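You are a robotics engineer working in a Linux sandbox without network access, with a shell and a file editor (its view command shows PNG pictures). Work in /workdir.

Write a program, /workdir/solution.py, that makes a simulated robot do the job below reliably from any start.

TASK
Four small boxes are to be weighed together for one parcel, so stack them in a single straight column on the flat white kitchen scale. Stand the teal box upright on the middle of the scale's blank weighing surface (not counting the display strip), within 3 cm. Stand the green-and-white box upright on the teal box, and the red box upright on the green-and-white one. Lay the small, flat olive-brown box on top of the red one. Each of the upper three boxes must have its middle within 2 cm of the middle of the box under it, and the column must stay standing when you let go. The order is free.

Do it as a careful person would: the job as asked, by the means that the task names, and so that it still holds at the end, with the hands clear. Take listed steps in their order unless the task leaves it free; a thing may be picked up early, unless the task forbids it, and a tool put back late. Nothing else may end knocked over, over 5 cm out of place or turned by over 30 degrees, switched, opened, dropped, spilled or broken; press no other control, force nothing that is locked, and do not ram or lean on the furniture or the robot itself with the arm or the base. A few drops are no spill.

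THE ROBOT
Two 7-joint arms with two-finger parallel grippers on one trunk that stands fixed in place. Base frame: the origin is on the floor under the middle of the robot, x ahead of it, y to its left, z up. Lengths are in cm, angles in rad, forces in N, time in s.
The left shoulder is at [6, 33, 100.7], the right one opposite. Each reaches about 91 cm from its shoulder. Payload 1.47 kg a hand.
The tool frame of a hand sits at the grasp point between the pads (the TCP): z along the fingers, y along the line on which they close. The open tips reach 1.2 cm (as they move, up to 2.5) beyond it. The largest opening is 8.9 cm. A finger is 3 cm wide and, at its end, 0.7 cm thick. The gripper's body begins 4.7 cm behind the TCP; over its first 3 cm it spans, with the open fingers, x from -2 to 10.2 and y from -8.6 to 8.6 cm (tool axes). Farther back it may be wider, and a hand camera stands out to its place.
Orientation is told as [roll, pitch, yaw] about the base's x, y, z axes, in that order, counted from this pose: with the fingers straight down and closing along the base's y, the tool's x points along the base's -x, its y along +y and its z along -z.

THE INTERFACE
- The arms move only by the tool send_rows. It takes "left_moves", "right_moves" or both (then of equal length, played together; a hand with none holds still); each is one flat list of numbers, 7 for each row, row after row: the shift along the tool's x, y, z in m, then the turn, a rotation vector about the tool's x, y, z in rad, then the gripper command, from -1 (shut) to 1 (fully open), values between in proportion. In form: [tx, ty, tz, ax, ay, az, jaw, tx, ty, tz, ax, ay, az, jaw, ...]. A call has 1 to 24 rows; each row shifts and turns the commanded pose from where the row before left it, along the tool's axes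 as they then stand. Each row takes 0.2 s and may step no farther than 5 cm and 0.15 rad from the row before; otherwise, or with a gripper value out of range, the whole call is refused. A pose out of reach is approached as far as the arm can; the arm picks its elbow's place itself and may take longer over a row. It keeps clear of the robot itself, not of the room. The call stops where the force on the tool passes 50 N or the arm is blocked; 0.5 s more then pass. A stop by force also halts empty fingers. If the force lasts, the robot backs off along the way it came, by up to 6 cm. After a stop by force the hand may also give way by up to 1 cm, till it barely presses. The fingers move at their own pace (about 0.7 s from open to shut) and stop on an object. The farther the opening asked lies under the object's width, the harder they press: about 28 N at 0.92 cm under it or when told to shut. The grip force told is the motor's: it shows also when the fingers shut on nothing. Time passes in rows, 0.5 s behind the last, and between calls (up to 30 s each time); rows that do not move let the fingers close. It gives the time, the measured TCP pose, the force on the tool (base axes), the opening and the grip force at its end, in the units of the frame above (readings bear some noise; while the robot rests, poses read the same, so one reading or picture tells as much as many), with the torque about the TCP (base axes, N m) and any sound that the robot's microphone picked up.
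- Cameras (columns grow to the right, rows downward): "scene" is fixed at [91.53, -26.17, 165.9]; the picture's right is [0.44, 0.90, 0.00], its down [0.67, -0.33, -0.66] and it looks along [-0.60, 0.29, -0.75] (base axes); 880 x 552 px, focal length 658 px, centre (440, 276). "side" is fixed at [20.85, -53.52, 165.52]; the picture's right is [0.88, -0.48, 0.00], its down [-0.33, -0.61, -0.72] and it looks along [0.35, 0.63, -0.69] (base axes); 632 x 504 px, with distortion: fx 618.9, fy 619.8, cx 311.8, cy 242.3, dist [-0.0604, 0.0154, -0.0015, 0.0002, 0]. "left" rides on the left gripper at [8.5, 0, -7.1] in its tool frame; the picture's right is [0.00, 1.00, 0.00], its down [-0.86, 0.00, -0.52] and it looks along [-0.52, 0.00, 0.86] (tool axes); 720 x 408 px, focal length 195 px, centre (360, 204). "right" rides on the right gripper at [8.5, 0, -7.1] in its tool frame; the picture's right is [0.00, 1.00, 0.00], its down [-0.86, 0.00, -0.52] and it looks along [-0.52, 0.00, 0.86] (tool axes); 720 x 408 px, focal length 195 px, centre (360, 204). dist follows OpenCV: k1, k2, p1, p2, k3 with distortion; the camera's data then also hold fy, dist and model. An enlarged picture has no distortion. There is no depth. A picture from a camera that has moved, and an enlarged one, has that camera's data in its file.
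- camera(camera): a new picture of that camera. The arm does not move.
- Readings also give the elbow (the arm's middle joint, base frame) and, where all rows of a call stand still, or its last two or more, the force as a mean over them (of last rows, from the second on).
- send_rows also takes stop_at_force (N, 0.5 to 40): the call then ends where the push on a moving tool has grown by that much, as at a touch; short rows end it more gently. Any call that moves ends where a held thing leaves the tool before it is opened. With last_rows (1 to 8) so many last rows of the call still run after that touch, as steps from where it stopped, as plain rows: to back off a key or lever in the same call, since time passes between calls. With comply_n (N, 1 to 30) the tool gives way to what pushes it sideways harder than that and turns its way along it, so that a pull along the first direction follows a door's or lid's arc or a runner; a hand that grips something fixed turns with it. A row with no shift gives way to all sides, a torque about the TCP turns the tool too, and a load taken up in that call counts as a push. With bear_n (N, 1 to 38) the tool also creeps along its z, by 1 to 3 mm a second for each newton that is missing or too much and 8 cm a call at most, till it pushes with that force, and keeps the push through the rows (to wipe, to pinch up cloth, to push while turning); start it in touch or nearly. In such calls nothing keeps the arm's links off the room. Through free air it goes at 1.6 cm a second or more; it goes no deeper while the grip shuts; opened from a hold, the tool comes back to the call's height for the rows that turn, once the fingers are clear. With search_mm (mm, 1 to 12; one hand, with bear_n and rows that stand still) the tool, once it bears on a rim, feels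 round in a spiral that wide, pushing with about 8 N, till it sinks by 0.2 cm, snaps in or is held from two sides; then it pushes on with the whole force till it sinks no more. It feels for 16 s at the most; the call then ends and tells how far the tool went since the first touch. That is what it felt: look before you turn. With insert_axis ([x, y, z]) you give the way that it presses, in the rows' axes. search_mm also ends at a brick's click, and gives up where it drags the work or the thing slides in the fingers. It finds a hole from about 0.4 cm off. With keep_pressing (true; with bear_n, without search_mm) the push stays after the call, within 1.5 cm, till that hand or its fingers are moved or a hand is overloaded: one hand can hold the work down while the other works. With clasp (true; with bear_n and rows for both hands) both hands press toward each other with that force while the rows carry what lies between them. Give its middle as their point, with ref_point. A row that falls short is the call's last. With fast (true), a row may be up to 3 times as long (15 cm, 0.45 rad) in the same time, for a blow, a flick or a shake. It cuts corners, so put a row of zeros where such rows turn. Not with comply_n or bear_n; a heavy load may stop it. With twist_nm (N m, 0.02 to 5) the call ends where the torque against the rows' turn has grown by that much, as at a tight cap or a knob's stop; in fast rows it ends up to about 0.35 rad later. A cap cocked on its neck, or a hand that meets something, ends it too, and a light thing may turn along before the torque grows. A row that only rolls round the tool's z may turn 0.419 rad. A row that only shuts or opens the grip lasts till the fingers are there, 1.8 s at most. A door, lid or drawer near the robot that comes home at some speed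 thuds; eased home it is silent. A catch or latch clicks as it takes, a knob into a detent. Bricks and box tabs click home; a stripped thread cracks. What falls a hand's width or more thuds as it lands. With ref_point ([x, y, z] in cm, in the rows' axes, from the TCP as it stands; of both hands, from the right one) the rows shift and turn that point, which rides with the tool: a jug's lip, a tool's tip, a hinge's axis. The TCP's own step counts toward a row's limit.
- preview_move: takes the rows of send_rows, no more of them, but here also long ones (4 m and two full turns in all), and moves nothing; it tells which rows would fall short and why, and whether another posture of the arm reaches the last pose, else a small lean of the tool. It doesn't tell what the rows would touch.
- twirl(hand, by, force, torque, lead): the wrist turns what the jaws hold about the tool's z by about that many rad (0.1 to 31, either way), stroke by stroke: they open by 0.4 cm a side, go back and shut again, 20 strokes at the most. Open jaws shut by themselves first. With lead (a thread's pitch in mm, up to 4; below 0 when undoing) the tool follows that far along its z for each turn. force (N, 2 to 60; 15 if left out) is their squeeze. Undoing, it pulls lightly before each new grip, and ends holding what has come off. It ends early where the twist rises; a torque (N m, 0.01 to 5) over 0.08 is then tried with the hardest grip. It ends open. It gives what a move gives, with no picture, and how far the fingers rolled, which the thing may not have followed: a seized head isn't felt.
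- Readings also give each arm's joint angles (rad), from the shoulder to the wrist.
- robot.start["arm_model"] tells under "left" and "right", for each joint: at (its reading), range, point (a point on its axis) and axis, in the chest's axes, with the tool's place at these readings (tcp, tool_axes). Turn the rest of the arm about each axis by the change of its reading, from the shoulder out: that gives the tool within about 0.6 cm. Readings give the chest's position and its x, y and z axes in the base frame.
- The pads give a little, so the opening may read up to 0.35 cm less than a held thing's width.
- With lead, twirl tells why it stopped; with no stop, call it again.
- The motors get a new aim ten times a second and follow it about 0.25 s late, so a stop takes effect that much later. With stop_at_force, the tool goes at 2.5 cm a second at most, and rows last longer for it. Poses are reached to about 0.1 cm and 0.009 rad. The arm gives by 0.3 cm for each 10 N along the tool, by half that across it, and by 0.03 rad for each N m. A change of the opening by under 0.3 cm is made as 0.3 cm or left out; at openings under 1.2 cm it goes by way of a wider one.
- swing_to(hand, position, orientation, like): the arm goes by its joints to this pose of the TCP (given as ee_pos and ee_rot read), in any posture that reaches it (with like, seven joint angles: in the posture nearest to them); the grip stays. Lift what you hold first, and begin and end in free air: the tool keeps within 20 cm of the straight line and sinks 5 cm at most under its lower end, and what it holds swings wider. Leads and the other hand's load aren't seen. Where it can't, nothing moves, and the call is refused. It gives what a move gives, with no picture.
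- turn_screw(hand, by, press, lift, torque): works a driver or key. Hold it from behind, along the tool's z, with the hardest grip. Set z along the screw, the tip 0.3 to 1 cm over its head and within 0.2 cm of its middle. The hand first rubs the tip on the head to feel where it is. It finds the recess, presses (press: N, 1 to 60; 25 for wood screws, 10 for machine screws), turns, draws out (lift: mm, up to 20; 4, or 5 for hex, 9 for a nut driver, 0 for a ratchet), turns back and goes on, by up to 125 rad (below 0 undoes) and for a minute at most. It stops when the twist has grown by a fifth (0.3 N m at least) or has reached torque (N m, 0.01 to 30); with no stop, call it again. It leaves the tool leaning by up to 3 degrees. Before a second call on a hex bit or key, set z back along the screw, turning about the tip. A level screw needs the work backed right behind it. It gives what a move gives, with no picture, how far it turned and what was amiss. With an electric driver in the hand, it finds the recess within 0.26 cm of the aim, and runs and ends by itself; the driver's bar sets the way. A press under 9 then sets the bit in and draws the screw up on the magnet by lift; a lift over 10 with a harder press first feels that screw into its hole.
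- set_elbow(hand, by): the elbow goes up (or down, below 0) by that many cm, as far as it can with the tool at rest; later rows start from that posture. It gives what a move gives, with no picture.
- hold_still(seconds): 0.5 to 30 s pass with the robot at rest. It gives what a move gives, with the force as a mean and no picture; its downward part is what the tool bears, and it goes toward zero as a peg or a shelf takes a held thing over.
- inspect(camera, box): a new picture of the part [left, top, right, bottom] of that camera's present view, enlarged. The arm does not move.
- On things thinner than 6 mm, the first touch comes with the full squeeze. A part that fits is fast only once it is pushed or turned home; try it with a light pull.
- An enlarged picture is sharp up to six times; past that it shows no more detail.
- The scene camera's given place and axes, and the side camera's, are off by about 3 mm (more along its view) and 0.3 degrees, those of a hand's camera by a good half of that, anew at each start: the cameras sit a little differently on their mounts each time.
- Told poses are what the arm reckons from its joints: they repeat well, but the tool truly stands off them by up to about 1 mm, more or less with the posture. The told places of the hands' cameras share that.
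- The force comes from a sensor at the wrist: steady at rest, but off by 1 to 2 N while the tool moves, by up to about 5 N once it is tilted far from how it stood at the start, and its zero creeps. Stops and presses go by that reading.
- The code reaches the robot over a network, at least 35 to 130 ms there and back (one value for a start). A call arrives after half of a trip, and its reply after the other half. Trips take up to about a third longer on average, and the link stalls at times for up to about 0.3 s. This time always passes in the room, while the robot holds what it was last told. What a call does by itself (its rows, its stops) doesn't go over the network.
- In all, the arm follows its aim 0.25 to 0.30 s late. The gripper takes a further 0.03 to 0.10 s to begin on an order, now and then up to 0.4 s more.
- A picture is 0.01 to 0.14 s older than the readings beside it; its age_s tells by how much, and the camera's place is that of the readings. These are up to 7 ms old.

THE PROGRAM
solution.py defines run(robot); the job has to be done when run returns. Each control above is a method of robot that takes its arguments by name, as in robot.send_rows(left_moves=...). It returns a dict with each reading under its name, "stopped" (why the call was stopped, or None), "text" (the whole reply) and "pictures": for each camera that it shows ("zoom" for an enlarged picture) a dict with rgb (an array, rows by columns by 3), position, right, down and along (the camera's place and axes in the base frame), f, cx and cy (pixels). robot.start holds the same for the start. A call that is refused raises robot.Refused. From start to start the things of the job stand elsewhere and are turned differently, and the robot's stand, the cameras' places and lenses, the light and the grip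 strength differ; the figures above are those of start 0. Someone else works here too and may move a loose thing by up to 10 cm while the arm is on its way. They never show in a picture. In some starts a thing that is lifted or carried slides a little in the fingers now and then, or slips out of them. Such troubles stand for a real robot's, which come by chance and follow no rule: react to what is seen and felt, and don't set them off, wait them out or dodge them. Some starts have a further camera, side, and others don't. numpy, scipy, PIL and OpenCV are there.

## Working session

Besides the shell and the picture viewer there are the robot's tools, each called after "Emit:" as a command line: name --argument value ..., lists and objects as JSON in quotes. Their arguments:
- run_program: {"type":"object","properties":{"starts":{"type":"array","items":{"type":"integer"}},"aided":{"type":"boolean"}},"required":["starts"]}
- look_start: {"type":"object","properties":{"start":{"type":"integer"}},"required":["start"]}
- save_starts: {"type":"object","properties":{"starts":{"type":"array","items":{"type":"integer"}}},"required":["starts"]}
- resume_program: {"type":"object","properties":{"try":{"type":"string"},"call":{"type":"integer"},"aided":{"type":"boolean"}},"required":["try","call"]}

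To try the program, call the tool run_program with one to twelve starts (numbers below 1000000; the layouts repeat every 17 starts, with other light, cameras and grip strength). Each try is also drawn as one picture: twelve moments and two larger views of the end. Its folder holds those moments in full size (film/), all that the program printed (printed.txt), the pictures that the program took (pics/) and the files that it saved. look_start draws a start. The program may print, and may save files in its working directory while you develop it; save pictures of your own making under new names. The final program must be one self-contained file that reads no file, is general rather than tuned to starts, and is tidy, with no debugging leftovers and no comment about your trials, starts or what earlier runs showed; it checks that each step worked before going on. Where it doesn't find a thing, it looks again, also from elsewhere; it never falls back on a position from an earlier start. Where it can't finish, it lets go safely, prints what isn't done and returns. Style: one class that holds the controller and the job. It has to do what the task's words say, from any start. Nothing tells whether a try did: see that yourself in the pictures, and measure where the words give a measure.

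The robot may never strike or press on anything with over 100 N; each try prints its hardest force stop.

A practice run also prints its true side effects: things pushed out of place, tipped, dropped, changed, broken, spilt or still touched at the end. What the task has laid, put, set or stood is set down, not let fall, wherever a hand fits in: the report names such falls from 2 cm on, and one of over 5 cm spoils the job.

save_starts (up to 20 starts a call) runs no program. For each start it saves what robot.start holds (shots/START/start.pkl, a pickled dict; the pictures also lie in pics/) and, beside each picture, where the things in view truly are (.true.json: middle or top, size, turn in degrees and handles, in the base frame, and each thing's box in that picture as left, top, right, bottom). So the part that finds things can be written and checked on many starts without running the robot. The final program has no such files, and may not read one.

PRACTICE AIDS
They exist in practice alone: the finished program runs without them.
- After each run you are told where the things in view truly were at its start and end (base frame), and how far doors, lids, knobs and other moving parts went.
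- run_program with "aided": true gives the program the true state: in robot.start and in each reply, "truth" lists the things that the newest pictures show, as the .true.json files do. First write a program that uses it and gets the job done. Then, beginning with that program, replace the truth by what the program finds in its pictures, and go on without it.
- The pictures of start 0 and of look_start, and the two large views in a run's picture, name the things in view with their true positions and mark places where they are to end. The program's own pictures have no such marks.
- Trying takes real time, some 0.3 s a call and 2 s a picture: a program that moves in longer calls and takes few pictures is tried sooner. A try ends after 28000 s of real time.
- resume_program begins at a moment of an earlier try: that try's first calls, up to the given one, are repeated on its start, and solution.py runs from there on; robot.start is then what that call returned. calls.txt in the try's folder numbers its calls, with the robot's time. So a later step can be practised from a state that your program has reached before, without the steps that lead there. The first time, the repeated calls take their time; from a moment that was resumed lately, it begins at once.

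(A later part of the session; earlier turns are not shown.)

```bash
cd /workdir && sed -n 880,1351p dev/src.py
```

```text
        """Move through the poses; False if a touch, a slip or anything else ends it early."""
        poses = self.paced([self.aim[hand]] + path, step, ease=force is None)
        guard = {} if force is None else {"stop_at_force": force}
        for k in range(0, len(poses), 24):
            self.readings = self.robot.send_rows(**self.rows(hand, poses[k:k + 24]), **guard)
            self.aim[hand] = poses[k:k + 24][-1]
            if self.readings["stopped"] or differ(self.aim[hand], self.tcp(hand), 0.6, 0.06):
                self.aim[hand] = self.tcp(hand)
                return False
        return True

    def reachable(self, hand, path):
        """Ask the robot whether it could follow a path to its end."""
        try:
            return "short" not in self.robot.preview_move(**self.rows(hand, thinned(path, 24)))["text"]
        except self.robot.Refused:
            return False

    def travel(self, hand, end):
        load = self.load if self.load and self.load.hand == hand else None
        for path in self.route(hand, self.aim[hand], end, self.opening[hand], load)[:4]:
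            if self.reachable(hand, path):
                arrived = self.follow(hand, path, 2.0 if load else 4.5)
                sag = self.posture(hand, end[None]).elbow[0, 2] - self.readings[hand + "_elbow"][2]
                if arrived and sag > 5:
                    self.readings = self.robot.set_elbow(hand=hand, by=float(sag))
                return arrived
        return False

    def set_jaws(self, hand, opening):
        if abs(opening - self.opening[hand]) > 0.01:
            self.opening[hand] = opening
            self.readings = self.robot.send_rows(**self.rows(hand, [self.aim[hand]]))

    def wound_up(self, hand):
        """Whether the shoulder has turned so far round that it has little freedom left."""
        return abs(self.readings[hand + "_joint angles"][0]) > 2.0

    def unwind(self, hand):
        like = [0.0, 0.0, 0.0, *map(float, self.readings[hand + "_joint angles"][3:])]
        with contextlib.suppress(self.robot.Refused):
            self.readings = self.robot.swing_to(hand=hand, position=list(self.readings[hand + "_ee_pos"]),
                                                orientation=list(self.readings[hand + "_ee_rot"]), like=like)
            self.aim[hand] = self.tcp(hand)

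    def park(self, *hands):
        """Take each of the hands out to its own side, clear of the boxes and of the other arm."""
        for hand in hands:
            shoulder = self.arms[hand].shoulder
            side = np.sign(shoulder[1])
            berth = make_pose(turn(Z, -side * 0.6) @ CAMERA_AHEAD, shoulder + [26, side * 39, 5])
            if differ(self.aim[hand], berth, 6, 1) and self.travel(hand, berth) and self.wound_up(hand):
                self.unwind(hand)

    # ------------------------------------------------------------------ planning

    def grips(self, name, pose, tipping):
        """The ways to close on two opposite walls of a box, each with the tool's pose in the box's axes."""
        half, up = SIZE[name] / 2, up_axis(pose)
        for k, sign, lean in itertools.product(range(3), (1, -1), np.radians(TIPPING_LEANS if tipping else PLAIN_LEANS)):
            width, y = SIZE[name][k], sign * np.eye(3)[k]
            if up[k] or width > WIDEST_GRIP:
                continue
            z = turn(y, lean) @ -up
            x = np.cross(y, z)
            tip = turn(y, -np.sign(lean) * np.pi / 2 * tipping)
            back = np.abs(z) @ half - PALM + (2.2 - 1.2 * min(abs(lean) / 0.6, 1))
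            # The fingertips stay off the ground, also when the box has been tipped.
            for ground in (up @ tip, up):
                lowest = self.finger_reach(width) * -(z @ ground) + 1.6 * abs(x @ ground)
                back = max(back, (lowest + 0.6 - np.abs(ground) @ half) / -(z @ ground))
            for extra in (0, 1.4):
                depth = np.abs(up) @ half + (back + extra) * (z @ up) + lowest
                cost = (lean / 0.6) ** 2 * (1 if lean > 0 else 2) + 2 * (width > 5) + extra * (1 if depth > 3 else 5)
                if not extra or depth > (3 if lean else 0.9):
                    yield Record(name=name, pose=make_pose(np.c_[x, y, z], -(back + extra) * z), width=width,
                                 depth=depth, tip=make_pose(tip, 0), cost=cost)

    @staticmethod
    def entry(pose, grip):
        """The tool's pose from which the fingers go down along the walls of a box."""
        return shifted(pose @ grip.pose, (grip.depth + 0.5) * pose[:3, :3] @ up_axis(pose))

    def visit(self, hand, pose, grip, boxes):
        """The cost of taking or leaving a box at a pose, and the opening to do it with."""
        tool, entry = pose @ grip.pose, self.entry(pose, grip)
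        descent = np.array([tool, shifted(tool, (entry - tool)[:3, 3] / 2), entry])
        blocks = self.blocks(grip.name, boxes)
        if np.isinf(self.strain(hand, descent[:2], blocks)).any():
            return np.inf, None
        foot = pose[2, 3] - half_height(grip.name, pose)
        beside = [(at, half) for at, half in blocks if top(at, half) > foot + 0.5]
        options = []
        for spare in (2.6, 1.4):
            opening = min(grip.width + spare, FULL_OPENING)
            centres, radii = self.outline(hand, descent, opening)
            room, heights = self.room(centres, radii, beside).min(), centres[0, :, 2] - radii
            if room > 0.1 and heights.min() > foot + 0.2:
                low = centres[0][heights < self.counter + 5]
                clutter = (self.clutter_distance(low) < 0.5).sum() / 4 if len(low) else 0
                options.append((2 * max(1.2 - room, 0) + clutter + 0.6 * (spare < 2), opening))
        if not options:
            return np.inf, None
        cost, opening = min(options)
        hovers = [self.above(hand, entry, opening, None, blocks + [(pose, SIZE[grip.name] / 2)]),
                  self.above(hand, tool, grip.width, grip, blocks)]
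        return cost + self.strain(hand, np.array([tool] + hovers), blocks).max(), opening

    def pickups(self, name, boxes, tipping=False):
        """The ways to take a box from where it is; when tipping, those that bring it nearer to upright."""
        pose, found = boxes[name], []
        for hand, grip in itertools.product(HANDS, self.grips(name, pose, tipping)):
            if tipping and self.tips_needed(name, pose @ grip.tip) >= self.tips_needed(name, pose):
                continue
            cost, opening = self.visit(hand, pose, grip, boxes)
            cost += 3 * sum(hand == tried and not differ(tool, pose @ grip.pose, 2.5, 0.3)
                            for tried, tool in self.setbacks)
            if np.isfinite(cost):
                found.append(Record(hand=hand, name=name, grip=grip, opening=opening, cost=cost + grip.cost))
        return sorted(found, key=lambda pickup: pickup.cost)

    def transfers(self, pickups, goals, boxes, stacking):
        """Each pickup joined with each of the poses (with their costs) that it can bring the box to."""
        found = []
        for pickup in pickups:
            for goal, extra in goals:
                cost, opening = self.visit(pickup.hand, goal, pickup.grip, boxes)
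                if np.isfinite(cost):
                    found.append(Record(**{**vars(pickup), "cost": pickup.cost + cost + extra},
                                        goal=goal, release=opening, stacking=stacking))
        return sorted(found, key=lambda move: move.cost)

    def stacking_moves(self, name, boxes, goal, pickups=None):
        if self.tips_needed(name, boxes[name]):
            return []
        if pickups is None:
            pickups = self.pickups(name, boxes)
        return self.transfers(pickups, [(goal, 0), (goal @ make_pose(turn(Z, np.pi), 0), 0)], boxes, True)

    def column(self, last, yaw):
        """The poses of the boxes, up to the one named, in a perfect column that is turned so far."""
        poses, seat = {}, self.scale[:3, 3]
        for name in ORDER[:ORDER.index(last) + 1]:
            poses[name] = make_pose(turn(Z, yaw), seat + SIZE[name][2] / 2 * Z)
            seat = seat + SIZE[name][2] * Z
        return poses

    def choose_column_yaw(self):
        """Turn the column so that all the boxes can be brought to it with the least strain."""
        yaws = np.arctan2(self.scale[1, 0], self.scale[0, 0]) + np.radians(np.arange(0, 180, 15))
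        costs = np.where(np.arange(len(yaws)) % 6, 0.5, 0.0)
        for level, name in enumerate(ORDER):
            waiting = {other: self.boxes[other] for other in ORDER[level:]}
            pickups = self.pickups(name, waiting)
            for k, yaw in enumerate(yaws):
                column = self.column(name, yaw)
                moves = self.stacking_moves(name, {**column, **waiting}, column[name], pickups)
                costs[k] += min([move.cost for move in moves] + [10])
        self.column_yaw = yaws[costs.argmin()]

    @staticmethod
    def tips_needed(name, pose):
        """How many quarter turns in the fingers it takes to get a box upright."""
        up = up_axis(pose)
        if up[2]:
            return 0 if up[2] > 0 else 2
        return 1 if up[0] or SIZE[name][0] <= WIDEST_GRIP else 2

    def free_spots(self, name):
        """Bare places on the counter, with their costs: the nearer to both arms, the better."""
        hull = cv2.convexHull(np.array(self.footholds, np.float32))
        points = self.plane(self.counter + 0.5, 2.0).reshape(-1, 3)
        inside = np.array([cv2.pointPolygonTest(hull, (x, y), True) for x, y, _ in points.tolist()])
        room = np.minimum(self.clutter_distance(points), self.room(points[:, None], 0, self.blocks(name)))
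        reach = np.max([np.linalg.norm(points[:, :2] - arm.shoulder[:2], axis=1) for arm in self.arms.values()], 0)
        costs = (0.4 * np.maximum(10 - room, 0) + 0.15 * np.maximum(reach - 58, 0) + 0.2 * np.maximum(-inside, 0)
                 + 0.02 * np.linalg.norm(points[:, :2] - self.boxes[name][:2, 3], axis=1))
        costs[(room < 5.5) | (inside < -8)] = np.inf
        spots = []
        while len(spots) < 4 and np.isfinite(costs.min()):
            spots.append((points[costs.argmin(), :2], costs.min()))
            costs[np.linalg.norm(points[:, :2] - spots[-1][0], axis=1) < 5] = np.inf
        return spots

    def counter_poses(self, name, rotation, spots):
        poses = []
        for (spot, cost), yaw in itertools.product(spots, np.radians(np.arange(0, 360, 30))):
            pose = make_pose(turn(Z, yaw) @ rotation, [*spot, 0])
            poses.append((shifted(pose, (self.counter + half_height(name, pose)) * Z), cost + 0.1 * abs(wrap(yaw))))
        return poses

    def counter_moves(self, name, tipping):
        """Moves that put a box on a free spot, either as it is or a quarter turn nearer to upright."""
        spots, level, moves = self.free_spots(name), levelled(self.boxes[name]), []
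        for pickup in self.pickups(name, self.boxes, tipping):
            if len(moves) < 30:
                goals = self.counter_poses(name, (level @ pickup.grip.tip)[:3, :3], spots)
                moves += self.transfers([pickup], goals, self.boxes, False)[:10]
        return sorted(moves, key=lambda move: move.cost + self.onward_cost(move))

    def onward_cost(self, move):
        """What it will cost to go on with a box from where a move leaves it."""
        boxes = {**self.boxes, move.name: move.goal}
        ways = self.pickups(move.name, boxes, self.tips_needed(move.name, move.goal) > 0)
        if move.name == ORDER[self.levels_built()] and not self.tips_needed(move.name, move.goal):
            ways = self.stacking_moves(move.name, boxes, self.place_in_column(move.name), ways)
        return min([way.cost for way in ways] + [20])

    def crowds_column(self, name):
        """Whether a box is too near the column, or the column would bar the way to it when its turn comes."""
        alone = {name: self.boxes[name]}
        distance = np.linalg.norm(self.boxes[name][:2, 3] - self.scale[:2, 3])
        if not WORKING_ROOM < distance < 2 * WORKING_ROOM:
            return distance < 2 * WORKING_ROOM
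        hemmed_in = {**self.column(name, self.column_yaw), **alone}
        return bool(self.pickups(name, alone)) and not self.pickups(name, hemmed_in)

    def next_moves(self):
        """Lists of what may be done next: stacking, else clearing the way or standing a box up."""
        built = ORDER[:self.levels_built()]
        due = ORDER[len(built)]

        def apart(name, pose):
            return np.linalg.norm(self.boxes[name][:2, 3] - pose[:2, 3])

        strays = list(filter(self.crowds_column, ORDER[len(built) + 1:]))
        wanted = max(strays or [due], key=lambda name: self.boxes[name][2, 3])
        while self.resting_on(wanted):
            wanted = self.resting_on(wanted)[0]
        if wanted == due:
            yield self.stacking_moves(due, self.boxes, self.place_in_column(due))
        yield self.counter_moves(wanted, True)
        yield [move for move in self.counter_moves(wanted, False) if wanted != due or self.onward_cost(move) < 20]
        neighbours = [name for name in ORDER[len(built):] if name != wanted and apart(name, self.boxes[wanted]) < 12]
        neighbours.sort(key=lambda name: apart(name, self.boxes[wanted]))
        for name in neighbours + list(built[-1:] if self.crowds_column(wanted) else ()):
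            if not self.resting_on(name):
                yield self.counter_moves(name, True)
                yield self.counter_moves(name, False)

    def rehearse(self, move):
        """Whether the robot itself finds every part of a move in reach."""
        hand, grip, blocks = move.hand, move.grip, self.blocks(move.name)
        take, leave = self.boxes[move.name] @ grip.pose, move.goal @ grip.pose
        hover = self.above(hand, self.entry(self.boxes[move.name], grip), move.opening)
        lifted, arrived = (self.above(hand, tool, grip.width, grip, blocks) for tool in (take, leave))
        clear = self.above(hand, leave, move.release, None, blocks + [(move.goal, SIZE[move.name] / 2)])
        there = self.route(hand, self.aim[hand], hover, move.opening, None)[0]
        across = self.route(hand, lifted, arrived, grip.width, None)[0]
        return self.reachable(hand, thinned(there, 9) + [take, lifted] + thinned(across, 9) + [leave, clear])

    def choose_move(self):
        if self.levels_built() == 0:
            self.choose_column_yaw()
        for moves in self.next_moves():
            for move in moves[:12]:
                self.park(*[hand for hand in HANDS if hand != move.hand or self.wound_up(hand)])
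                if self.rehearse(move):
                    return move
        return None

    # ------------------------------------------------------------------ taking and setting down

    def holding(self):
        hand = self.load.hand
        return (self.readings[hand + "_gripper_width"] > self.opening[hand] + 0.15
                and self.readings[hand + "_grasp_force"] > 2.0)

    def withdraw(self, hand):
        self.follow(hand, [self.above(hand, self.aim[hand], load=self.load)], 1.5)

    def approach(self, move):
        """Go over the box and make sure of it from near."""
        hand, name, planned, built = move.hand, move.name, self.boxes[move.name], self.levels_built()
        self.set_jaws(hand, move.opening)
        if not self.travel(hand, self.above(hand, self.entry(planned, move.grip))):
            return False
        views = self.look([hand])
        if name in self.unseen or self.levels_built() != built or differ(planned, self.boxes[name], 1.8, 0.25):
            print(f"The {name} box or the column is not as it was last seen; planning again.")
            return False
        self.refine(name, views)
        return np.isfinite(self.visit(hand, self.boxes[name], move.grip, self.boxes)[0])

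    def grasp(self, move):
        """Bring the fingers down round the box and close them on it; what went wrong, if anything."""
        hand, name, grip = move.hand, move.name, move.grip
        tool, entry = self.boxes[name] @ grip.pose, self.entry(self.boxes[name], grip)
        self.follow(hand, [self.above(hand, entry)], 2.0)
        if not self.follow(hand, [entry, tool], 0.4, force=4.0) and differ(self.aim[hand], tool, 0.7, 0.1):
            return "the fingers met something on the way down"
        found = self.fit(name, [self.photograph(hand)], self.boxes[name], ON_LEVEL)
        if found.best < 0.25 or differ(found.pose, self.boxes[name], 1.5, 0.3):
            return "it is not between the fingers"
        self.set_jaws(hand, grip.width - SQUEEZE)
        held = self.squared(np.linalg.inv(self.tcp(hand)) @ self.boxes[name])
        self.load = Record(**{**vars(grip), "pose": np.linalg.inv(held)}, hand=hand)
        if not self.holding() or self.readings[hand + "_gripper_width"] > grip.width + 0.25:
            self.load = None
            self.set_jaws(hand, move.opening)
            return "the grip did not take"
        return None

    def take(self, move):
        hand, name = move.hand, move.name
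        self.setbacks.append((hand, self.boxes[name] @ move.grip.pose))
        if not self.approach(move):
            return False
        trouble = self.grasp(move)
        if trouble:
            print(f"Leaving the {name} box for another look: {trouble}.")
            self.follow(hand, [self.entry(self.boxes[name], move.grip)], 1.0)
            self.withdraw(hand)
            self.unsettled.add(name)
            return False
        self.setbacks = []
        return True

    @staticmethod
    def squared(pose):
        """A box's pose in the tool's axes once the pads have centred it and turned it square."""
        across = pose[:3, np.abs(pose[1, :3]).argmax()]
        across = across * np.sign(across[1])
        return nudged(pose, np.r_[0, -pose[1, 3], 0, unit(np.cross(across, Y)) * np.arccos(min(across[1], 1))])

    def destination(self, move):
        """Where the held box is to go, by what was last seen."""
        if not move.stacking:
            return move.goal
        goal = self.place_in_column(move.name)
        return goal if goal[:3, 0] @ move.goal[:3, 0] > 0 else goal @ make_pose(turn(Z, np.pi), 0)

    def touch_down(self, tool):
        """Lower the held box till it bears. If it has slid, that is early: then feel a second time."""
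        hand, expected = self.load.hand, tool[2, 3]
        self.follow(hand, [self.above(hand, tool, load=self.load)], 1.0)
        if self.holding() and self.aim[hand][2, 3] > expected + self.load.depth + 1:
            self.follow(hand, [shifted(tool, self.load.depth * Z)], 0.5, force=4.0)
        for _ in range(4):
            if not self.holding() or self.follow(hand, [shifted(tool, -2 * Z)], 0.15, force=2.5):
                return False
            height = self.aim[hand][2, 3]
            if height < tool[2, 3] + 0.6 or abs(height - expected) < 0.3:
                return self.holding() and height < tool[2, 3] + self.load.depth + 0.5
            expected = height
        return False

    def deliver(self, move):
        """Carry the held box to its place and set it down. False if it is still held or lost."""
        hand, name = move.hand, move.name
        self.withdraw(hand)
        for _ in range(4):
            goal = self.destination(move)
            if not self.holding():
                return False
            if not self.travel(hand, self.above(hand, goal @ self.load.pose, load=self.load)):
                continue
            self.look([hand])
            under = ORDER[:ORDER.index(name)] if move.stacking else ()
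            if (self.levels_built() < len(under) or self.unsettled & set(under)
                    or self.in_the_way(name, self.destination(move), 1.0)):
                print(f"The place for the {name} box is not as it was last seen.")
                return False
            if differ(self.destination(move), goal, 1.5, 0.2):
                continue
            if self.touch_down(self.destination(move) @ self.load.pose):
                self.release(move.release)
                return True
            if self.holding():
                print(f"The {name} box did not come to rest where it should; lifting it again.")
                self.withdraw(hand)
        return False

    def let_go(self):
        """Note that the held box is out of the fingers, on whatever lay under it."""
        hand, name = self.load.hand, self.load.name
        self.boxes[name] = self.grounded(name, levelled(self.tcp(hand) @ np.linalg.inv(self.load.pose)))
        self.load = None

    def release(self, opening):
        hand, name = self.load.hand, self.load.name
        self.let_go()
        self.dropped.discard(name)
        self.unsettled.discard(name)
        self.set_jaws(hand, opening)
        self.withdraw(hand)

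    def put_aside(self):
        """Set the held box down where it came from or on a free spot of the counter."""
        load = self.load
        home = self.boxes[load.name]
        goals = self.counter_poses(load.name, (levelled(home) @ load.tip)[:3, :3], self.free_spots(load.name))
        if home[2, 2] > 0.999 and home[2, 3] - SIZE[load.name][2] / 2 < self.counter + 1:
            goals.append((home, 0))
        pickup = Record(hand=load.hand, name=load.name, grip=load, cost=0)
        for move in self.transfers([pickup], goals, self.boxes, False)[:3]:
            if self.deliver(move) or not self.holding():
                return
        if self.follow(load.hand, [shifted(self.aim[load.hand], -35 * Z)], 0.3, force=3.0):
            raise RuntimeError(f"found nothing to set the {load.name} box down on")
        self.release(min(load.width + 2, FULL_OPENING))
        self.unsettled.add(load.name)

    def recover(self):
        """After a slip: get the hand clear, and doubt every box that the fall may have touched."""
        hand, name = self.load.hand, self.load.name
        print(f"The {name} box has slipped out of the fingers.")
        self.let_go()
        self.dropped.add(name)
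        self.unsettled |= {other for other, pose in self.boxes.items()
                           if np.linalg.norm(pose[:2, 3] - self.boxes[name][:2, 3]) < WORKING_ROOM}
        self.follow(hand, [self.above(hand, shifted(self.aim[hand], 2 * Z))], 1.5)

    def carry_out(self, move):
        if self.take(move) and not self.deliver(move):
            if self.holding():
                self.put_aside()
            if self.load:
                self.recover()
        self.look([move.hand])

    # ------------------------------------------------------------------ the job

    def get_bearings(self):
        views = [self.digest(*shown) for shown in self.robot.start["pictures"].items()]
        self.take_in(views)
        self.survey(ORDER)
        self.map_clutter(views)
        self.footholds = [pose[:2, 3] for pose in self.boxes.values()]
        self.footholds += list(apply(self.scale, lattice([-7, 10], [-7, 7], [0]))[:, :2])

    def column_stands(self):
        """With the hands clear, see whether all four boxes are where they should be."""
        self.park(*HANDS)
        self.look([], self.boxes["green"][:3, 3])
        self.survey(ORDER)
        self.take_stock()
        self.park(*HANDS)
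        return self.levels_built() == len(ORDER)

    def build(self):
        self.get_bearings()
        dead_ends = 0
        for _ in range(MOST_MOVES):
            self.take_stock()
            if self.levels_built() == len(ORDER) and self.column_stands():
                return
            move = self.choose_move()
            if move:
                self.carry_out(move)
                continue
            dead_ends += 1
            if dead_ends > 2:
                raise RuntimeError(f"no way found to bring the {ORDER[self.levels_built()]} box to its place")
            print("No way to go on as things were last seen; taking a closer look.")
            self.unsettled.update(ORDER[self.levels_built():])
        raise RuntimeError("too many attempts")

    def run(self):
        try:
            self.build()
            print("Done: the four boxes stand in one column on the scale.")
        except (RuntimeError, self.robot.Refused) as trouble:
            print("Cannot finish:", trouble)
            print("Not in place:", ", ".join(ORDER[self.levels_built():]) or "none, but not confirmed")
            if self.load and self.holding():
                self.put_aside()
            self.park(*HANDS)


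def run(robot):
    Stacker(robot).run()
```

```bash
cd /workdir && cat dev/shim.py dev/stress.py dev/mk.sh dev/t_one.py dev/tr.sh dev/sum.sh dev/show.py; ls runs/012 runs/012/*|head -40
```

```text
# ---------------------------------------------------------------- development shim
import pickle as _pickle, time as _time, traceback as _tb, builtins as _b
np.set_printoptions(precision=2, suppress=True, linewidth=200)
_LOG = []
def _log(*a):
    _LOG.append(" ".join(str(x) for x in a))
def print(*a):
    _log("PRINT", *a); _b.print(*a)

class _Proxy:
    def __init__(self, robot):
        self._r = robot; self.start = robot.start; self.Refused = robot.Refused; self.n = 0
        self.truth = robot.start.get("truth"); self.replies = []; self.clock = 0
    def sag(self, h, r):
        T = make_pose(Rotation.from_euler("xyz", r[h + "_ee_rot"]).as_matrix() @ TOOL_AT_ZERO, r[h + "_ee_pos"])
        return self.o.posture(h, T[None]).elbow[0, 2] - r[h + "_elbow"][2]
    def __getattr__(self, name):
        fn = getattr(self._r, name)
        def call(**k):
            self.n += 1
            try:
                r = fn(**k)
            except self.Refused as e:
                _log(self.n, name, "REFUSED", e); raise
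            if r.get("truth"): self.truth = r["truth"]
            self.clock = r.get("clock", self.clock)
            if name == "preview_move":
                _log(self.n, name, r["text"][:260].replace("\n", " "))
            elif name in ("camera", "inspect"):
                _log(self.n, name, k, "t=%s" % r.get("clock"))
                self.replies.append((self.n, name, k, r))
            else:
                hs = [h for h in HANDS if h + "_moves" in k or k.get("hand") == h] or HANDS
                for h in hs:
                    _log(self.n, name, h, len(k.get(h + "_moves", [])) // 7, {a: b for a, b in k.items() if not a.endswith("_moves")},
                         "t=%s" % r.get("clock"), *[np.array(r[h + x]) for x in ("_ee_pos", "_ee_rot", "_contact_force", "_gripper_width", "_grasp_force")],
                         "q%s sag%.0f" % (np.round(r[h + "_joint angles"][:3], 1), self.sag(h, r)), "STOP " + str(r["stopped"]) if r["stopped"] else "", r.get("sound", ""))
                    if r["stopped"] or "sound" in r["text"] or "heard" in r["text"]: _log("    TEXT", r["text"][:400].replace("\n", " | "))
            return r
        return call

def _show(p):
    return "%s up%s yaw%.0f" % (p[:3, 3], p[2, :3], np.degrees(np.arctan2(p[1, 0], p[0, 0])))

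_KEY = {'teal': 'jar', 'green': 'jelly', 'red': 'jelly', 'olive': 'tooth'}
class _Dev(Stacker):
    def _state(self, tag):
        _log("  %s counter %.2f" % (tag, self.counter), "scale", None if self.scale is None else self.scale[:2, 3], "unseen", self.unseen or "", "unsettled", self.unsettled or "", "built", self.levels_built())
        for n, p in self.boxes.items():
            if self.load and self.load.name == n: continue
            c = [x for x in self.robot.truth or [] if x["name"].startswith(_KEY[n])]
            x = min(c, key=lambda x: np.linalg.norm(x["centre"] - p[:3, 3])) if c else None
            line = "     %s %s" % (n, _show(p))
            if x: 
                e = np.linalg.norm(p[:3, 3] - x["centre"]); tilt = np.degrees(np.arccos(np.clip(p[2, 2], -1, 1)))
                if e > 0.7 or abs(tilt - x["tilt"]) > 7: line += "  WRONG true %s yaw %s tilt %s" % (x["centre"], x["yaw"], x["tilt"])
            if line != self.__dict__.setdefault("_last", {}).get(n): _log(line)
            self._last[n] = line
    def take_in(self, views):
        before = dict(self.boxes)
        super().take_in(views)
        for n in before:
            if before[n] is not self.boxes[n]: _log("  MOVED", n)
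        self._state("SEEN")
    def examine(self, place):
        _log("  EXAMINE", place)
        super().examine(place)
        self._state("EXAMINED")
    def choose_move(self):
        t = _time.process_time()
        m = super().choose_move()
        if m is None: _log("  MOVE none"); return m
        tool = self.boxes[m.name] @ m.grip.pose
        _log("  MOVE", m.name, m.hand, "lean %.0f w %.1f d %.1f open %.1f rel %.1f cost %.1f" % (np.degrees(np.arctan2(tool[2, 0], -tool[2, 2])), m.grip.width, m.grip.depth, m.opening, m.release, m.cost), "stack" if m.stacking else "counter", _show(m.goal), "cpu %.1f" % (_time.process_time() - t))
        return m
    def photograph(self, camera, around=None):
        v = super().photograph(camera, around)
        self.robot.replies[-1] += (dict(load=self.load and dict(vars(self.load)), boxes=dict(self.boxes), scale=self.scale, counter=self.counter, opening=dict(self.opening), readings={k: x for k, x in self.readings.items() if k not in ("pictures", "arm_model")}),)
        return v

def run(robot):
    proxy = _Proxy(robot)
    try:
        proxy.o = _Dev(proxy); proxy.o.run()
    except Exception:
        _log(_tb.format_exc()); _b.print(_tb.format_exc()[-900:])
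    _b.print("clock", proxy.clock, "calls", proxy.n)
    open("trace.txt", "w").write("\n".join(_LOG) + "\n")
    _pickle.dump((proxy.start, proxy.replies), open("replies.pkl", "wb"))

# ---- practice of the recovery: the fingers are opened on the way
class _Stress(_Dev):
    def get_bearings(self):
        self.rng = np.random.default_rng(int(abs(self.robot.start['pictures']['scene']['position'][0]) * 1000))
        self.to_drop = [str(self.rng.choice(ORDER, p=[.15, .25, .35, .25]))]
        super().get_bearings()
    def travel(self, hand, end):
        if not (self.load and self.load.hand == hand and self.load.name in self.to_drop):
            return super().travel(hand, end)
        self.to_drop.remove(self.load.name)
        path = self.route(hand, self.aim[hand], end, self.opening[hand], self.load)[0]
        left = self.rng.uniform(1.5, 9)
        path = [p for p in path if np.linalg.norm(p[:2, 3] - end[:2, 3]) > left] or path[:1]
        self.follow(hand, path, 2.0)
        shut = self.opening[hand]
        _log("PRINT forced drop of", self.load.name, "%.1f from the column" % left)
        self.set_jaws(hand, self.load.width + 0.8); self.robot.hold_still(seconds=0.5); self.set_jaws(hand, shut)
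        return False
_Dev = _Stress
#!/bin/sh
cd /workdir
if [ "$1" = clean ]; then cp dev/src.py solution.py; else cat dev/src.py dev/shim.py > solution.py; fi
python3 -m py_compile solution.py && echo built
import sys; sys.path.insert(0,'/workdir/dev')
from ov import *
run,name=sys.argv[1:3]; o,start,R=loadrun(run); ims=[]
for grp in sys.argv[3:]:
    g=list(map(int,grp.split(',')))
    st=R[g[-1]][4]; views=[o.digest(R[n][2]['camera'],pic(R[n])) for n in g]
    o.boxes=dict(st['boxes']); o.scale=st['scale']; o.counter=st['counter']; o.load=st['load'] and Record(**st['load'])
    tr=[x for n in g for x in R[n][3].get('truth') or []]
    t=truth_near({'truth':tr},name,o.boxes[name][:3,3]); T=tpose(t)
    f=o.search(name,views); k=o.judge(name,views,o.boxes[name]); tt=o.settle(name,views,T)
    for tag,x in (('found',f),('kept',k),('true',tt)): print(grp,tag,x.pose[:3,3],x.pose[2,:3],round(yaw(x.pose)),x.matches,'tot %.2f'%x.total,'merit %.1f'%getattr(x,'merit',0))
    for n,v in zip(g,views): ims.append(crop(pic(R[n]),v,name,[(f.pose,(0,0,255)),(tt.pose,(0,255,255))],T[:3,3],span=11))
sheet(ims,'/workdir/dev/m1.png',4)
#!/bin/sh
# usage: tr.sh RUN FROM TO   (call numbers)
awk -v a=$2 -v b=$3 '{ if ($1 ~ /^[0-9]+$/) n=$1; if (n>=a && n<=b) print }' /workdir/runs/$1/trace.txt | grep -v "TEXT clock\|every row is in reach\|camera {'camera': 's" | sed "s/{'tilt': /tilt /; s/'foot_top_z'://; s/jelly powder box/jelly/; s/send_rows //; s/'stop_at_force'/F/" | cut -c1-${4:-200}
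#!/bin/sh
for d in /workdir/runs/$1_start*; do echo "== $(basename $d)"; grep "MOVE \|PRINT\|WRONG\|Traceback\|REFUSED\|swing_to" $d/trace.txt | sed 's/ w \([0-9.]*\) d \([0-9.]*\) open.* cost/ w\1 d\2 c/; s/ cpu.*//; s/  MOVE //; s/up\[.*yaw/yaw/' | cut -c1-${2:-130} | uniq; done
import sys; sys.path.insert(0,'/workdir/dev')
from ov import *
run=sys.argv[1]; o,start,R=loadrun(run); ims=[]
for n in map(int,sys.argv[2:]):
    x=R[n]; p=pic(x); v=o.digest(x[2]['camera'],p); im=np.ascontiguousarray(rect(p)[...,::-1])
    k=min(530/im.shape[1],360/im.shape[0]); im=cv2.resize(im,None,fx=k,fy=k,interpolation=cv2.INTER_AREA)
    C=lattice(*[(-.5,.5)]*3)
    for name,pose in x[4]['boxes'].items():
        if x[4]['load'] and x[4]['load']['name']==name: continue
        q=(proj(v,apply(pose,C*SIZE[name]))+.5)*k
        for i in range(8):
            for j in range(i):
                if np.abs(C[i]-C[j]).sum()==1 and np.abs(q).max()<3000: cv2.line(im,tuple(q[i].astype(int).tolist()),tuple(q[j].astype(int).tolist()),(0,255,255),1)
    pad=np.zeros((360,530,3),np.uint8); pad[:im.shape[0],:im.shape[1]]=im; cv2.putText(pad,str(n),(4,18),0,.6,(0,0,255),2); ims.append(pad)
    print(n,x[2]['camera'],[(t['name'][:3],t['centre'],t['yaw'],t['tilt']) for t in x[3].get('truth') or [] if 'box' in t['name']])
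sheet(ims,'/workdir/dev/m1.png',3)ls: cannot access 'runs/012': No such file or directory
ls: cannot access 'runs/012/*': No such file or directory
```

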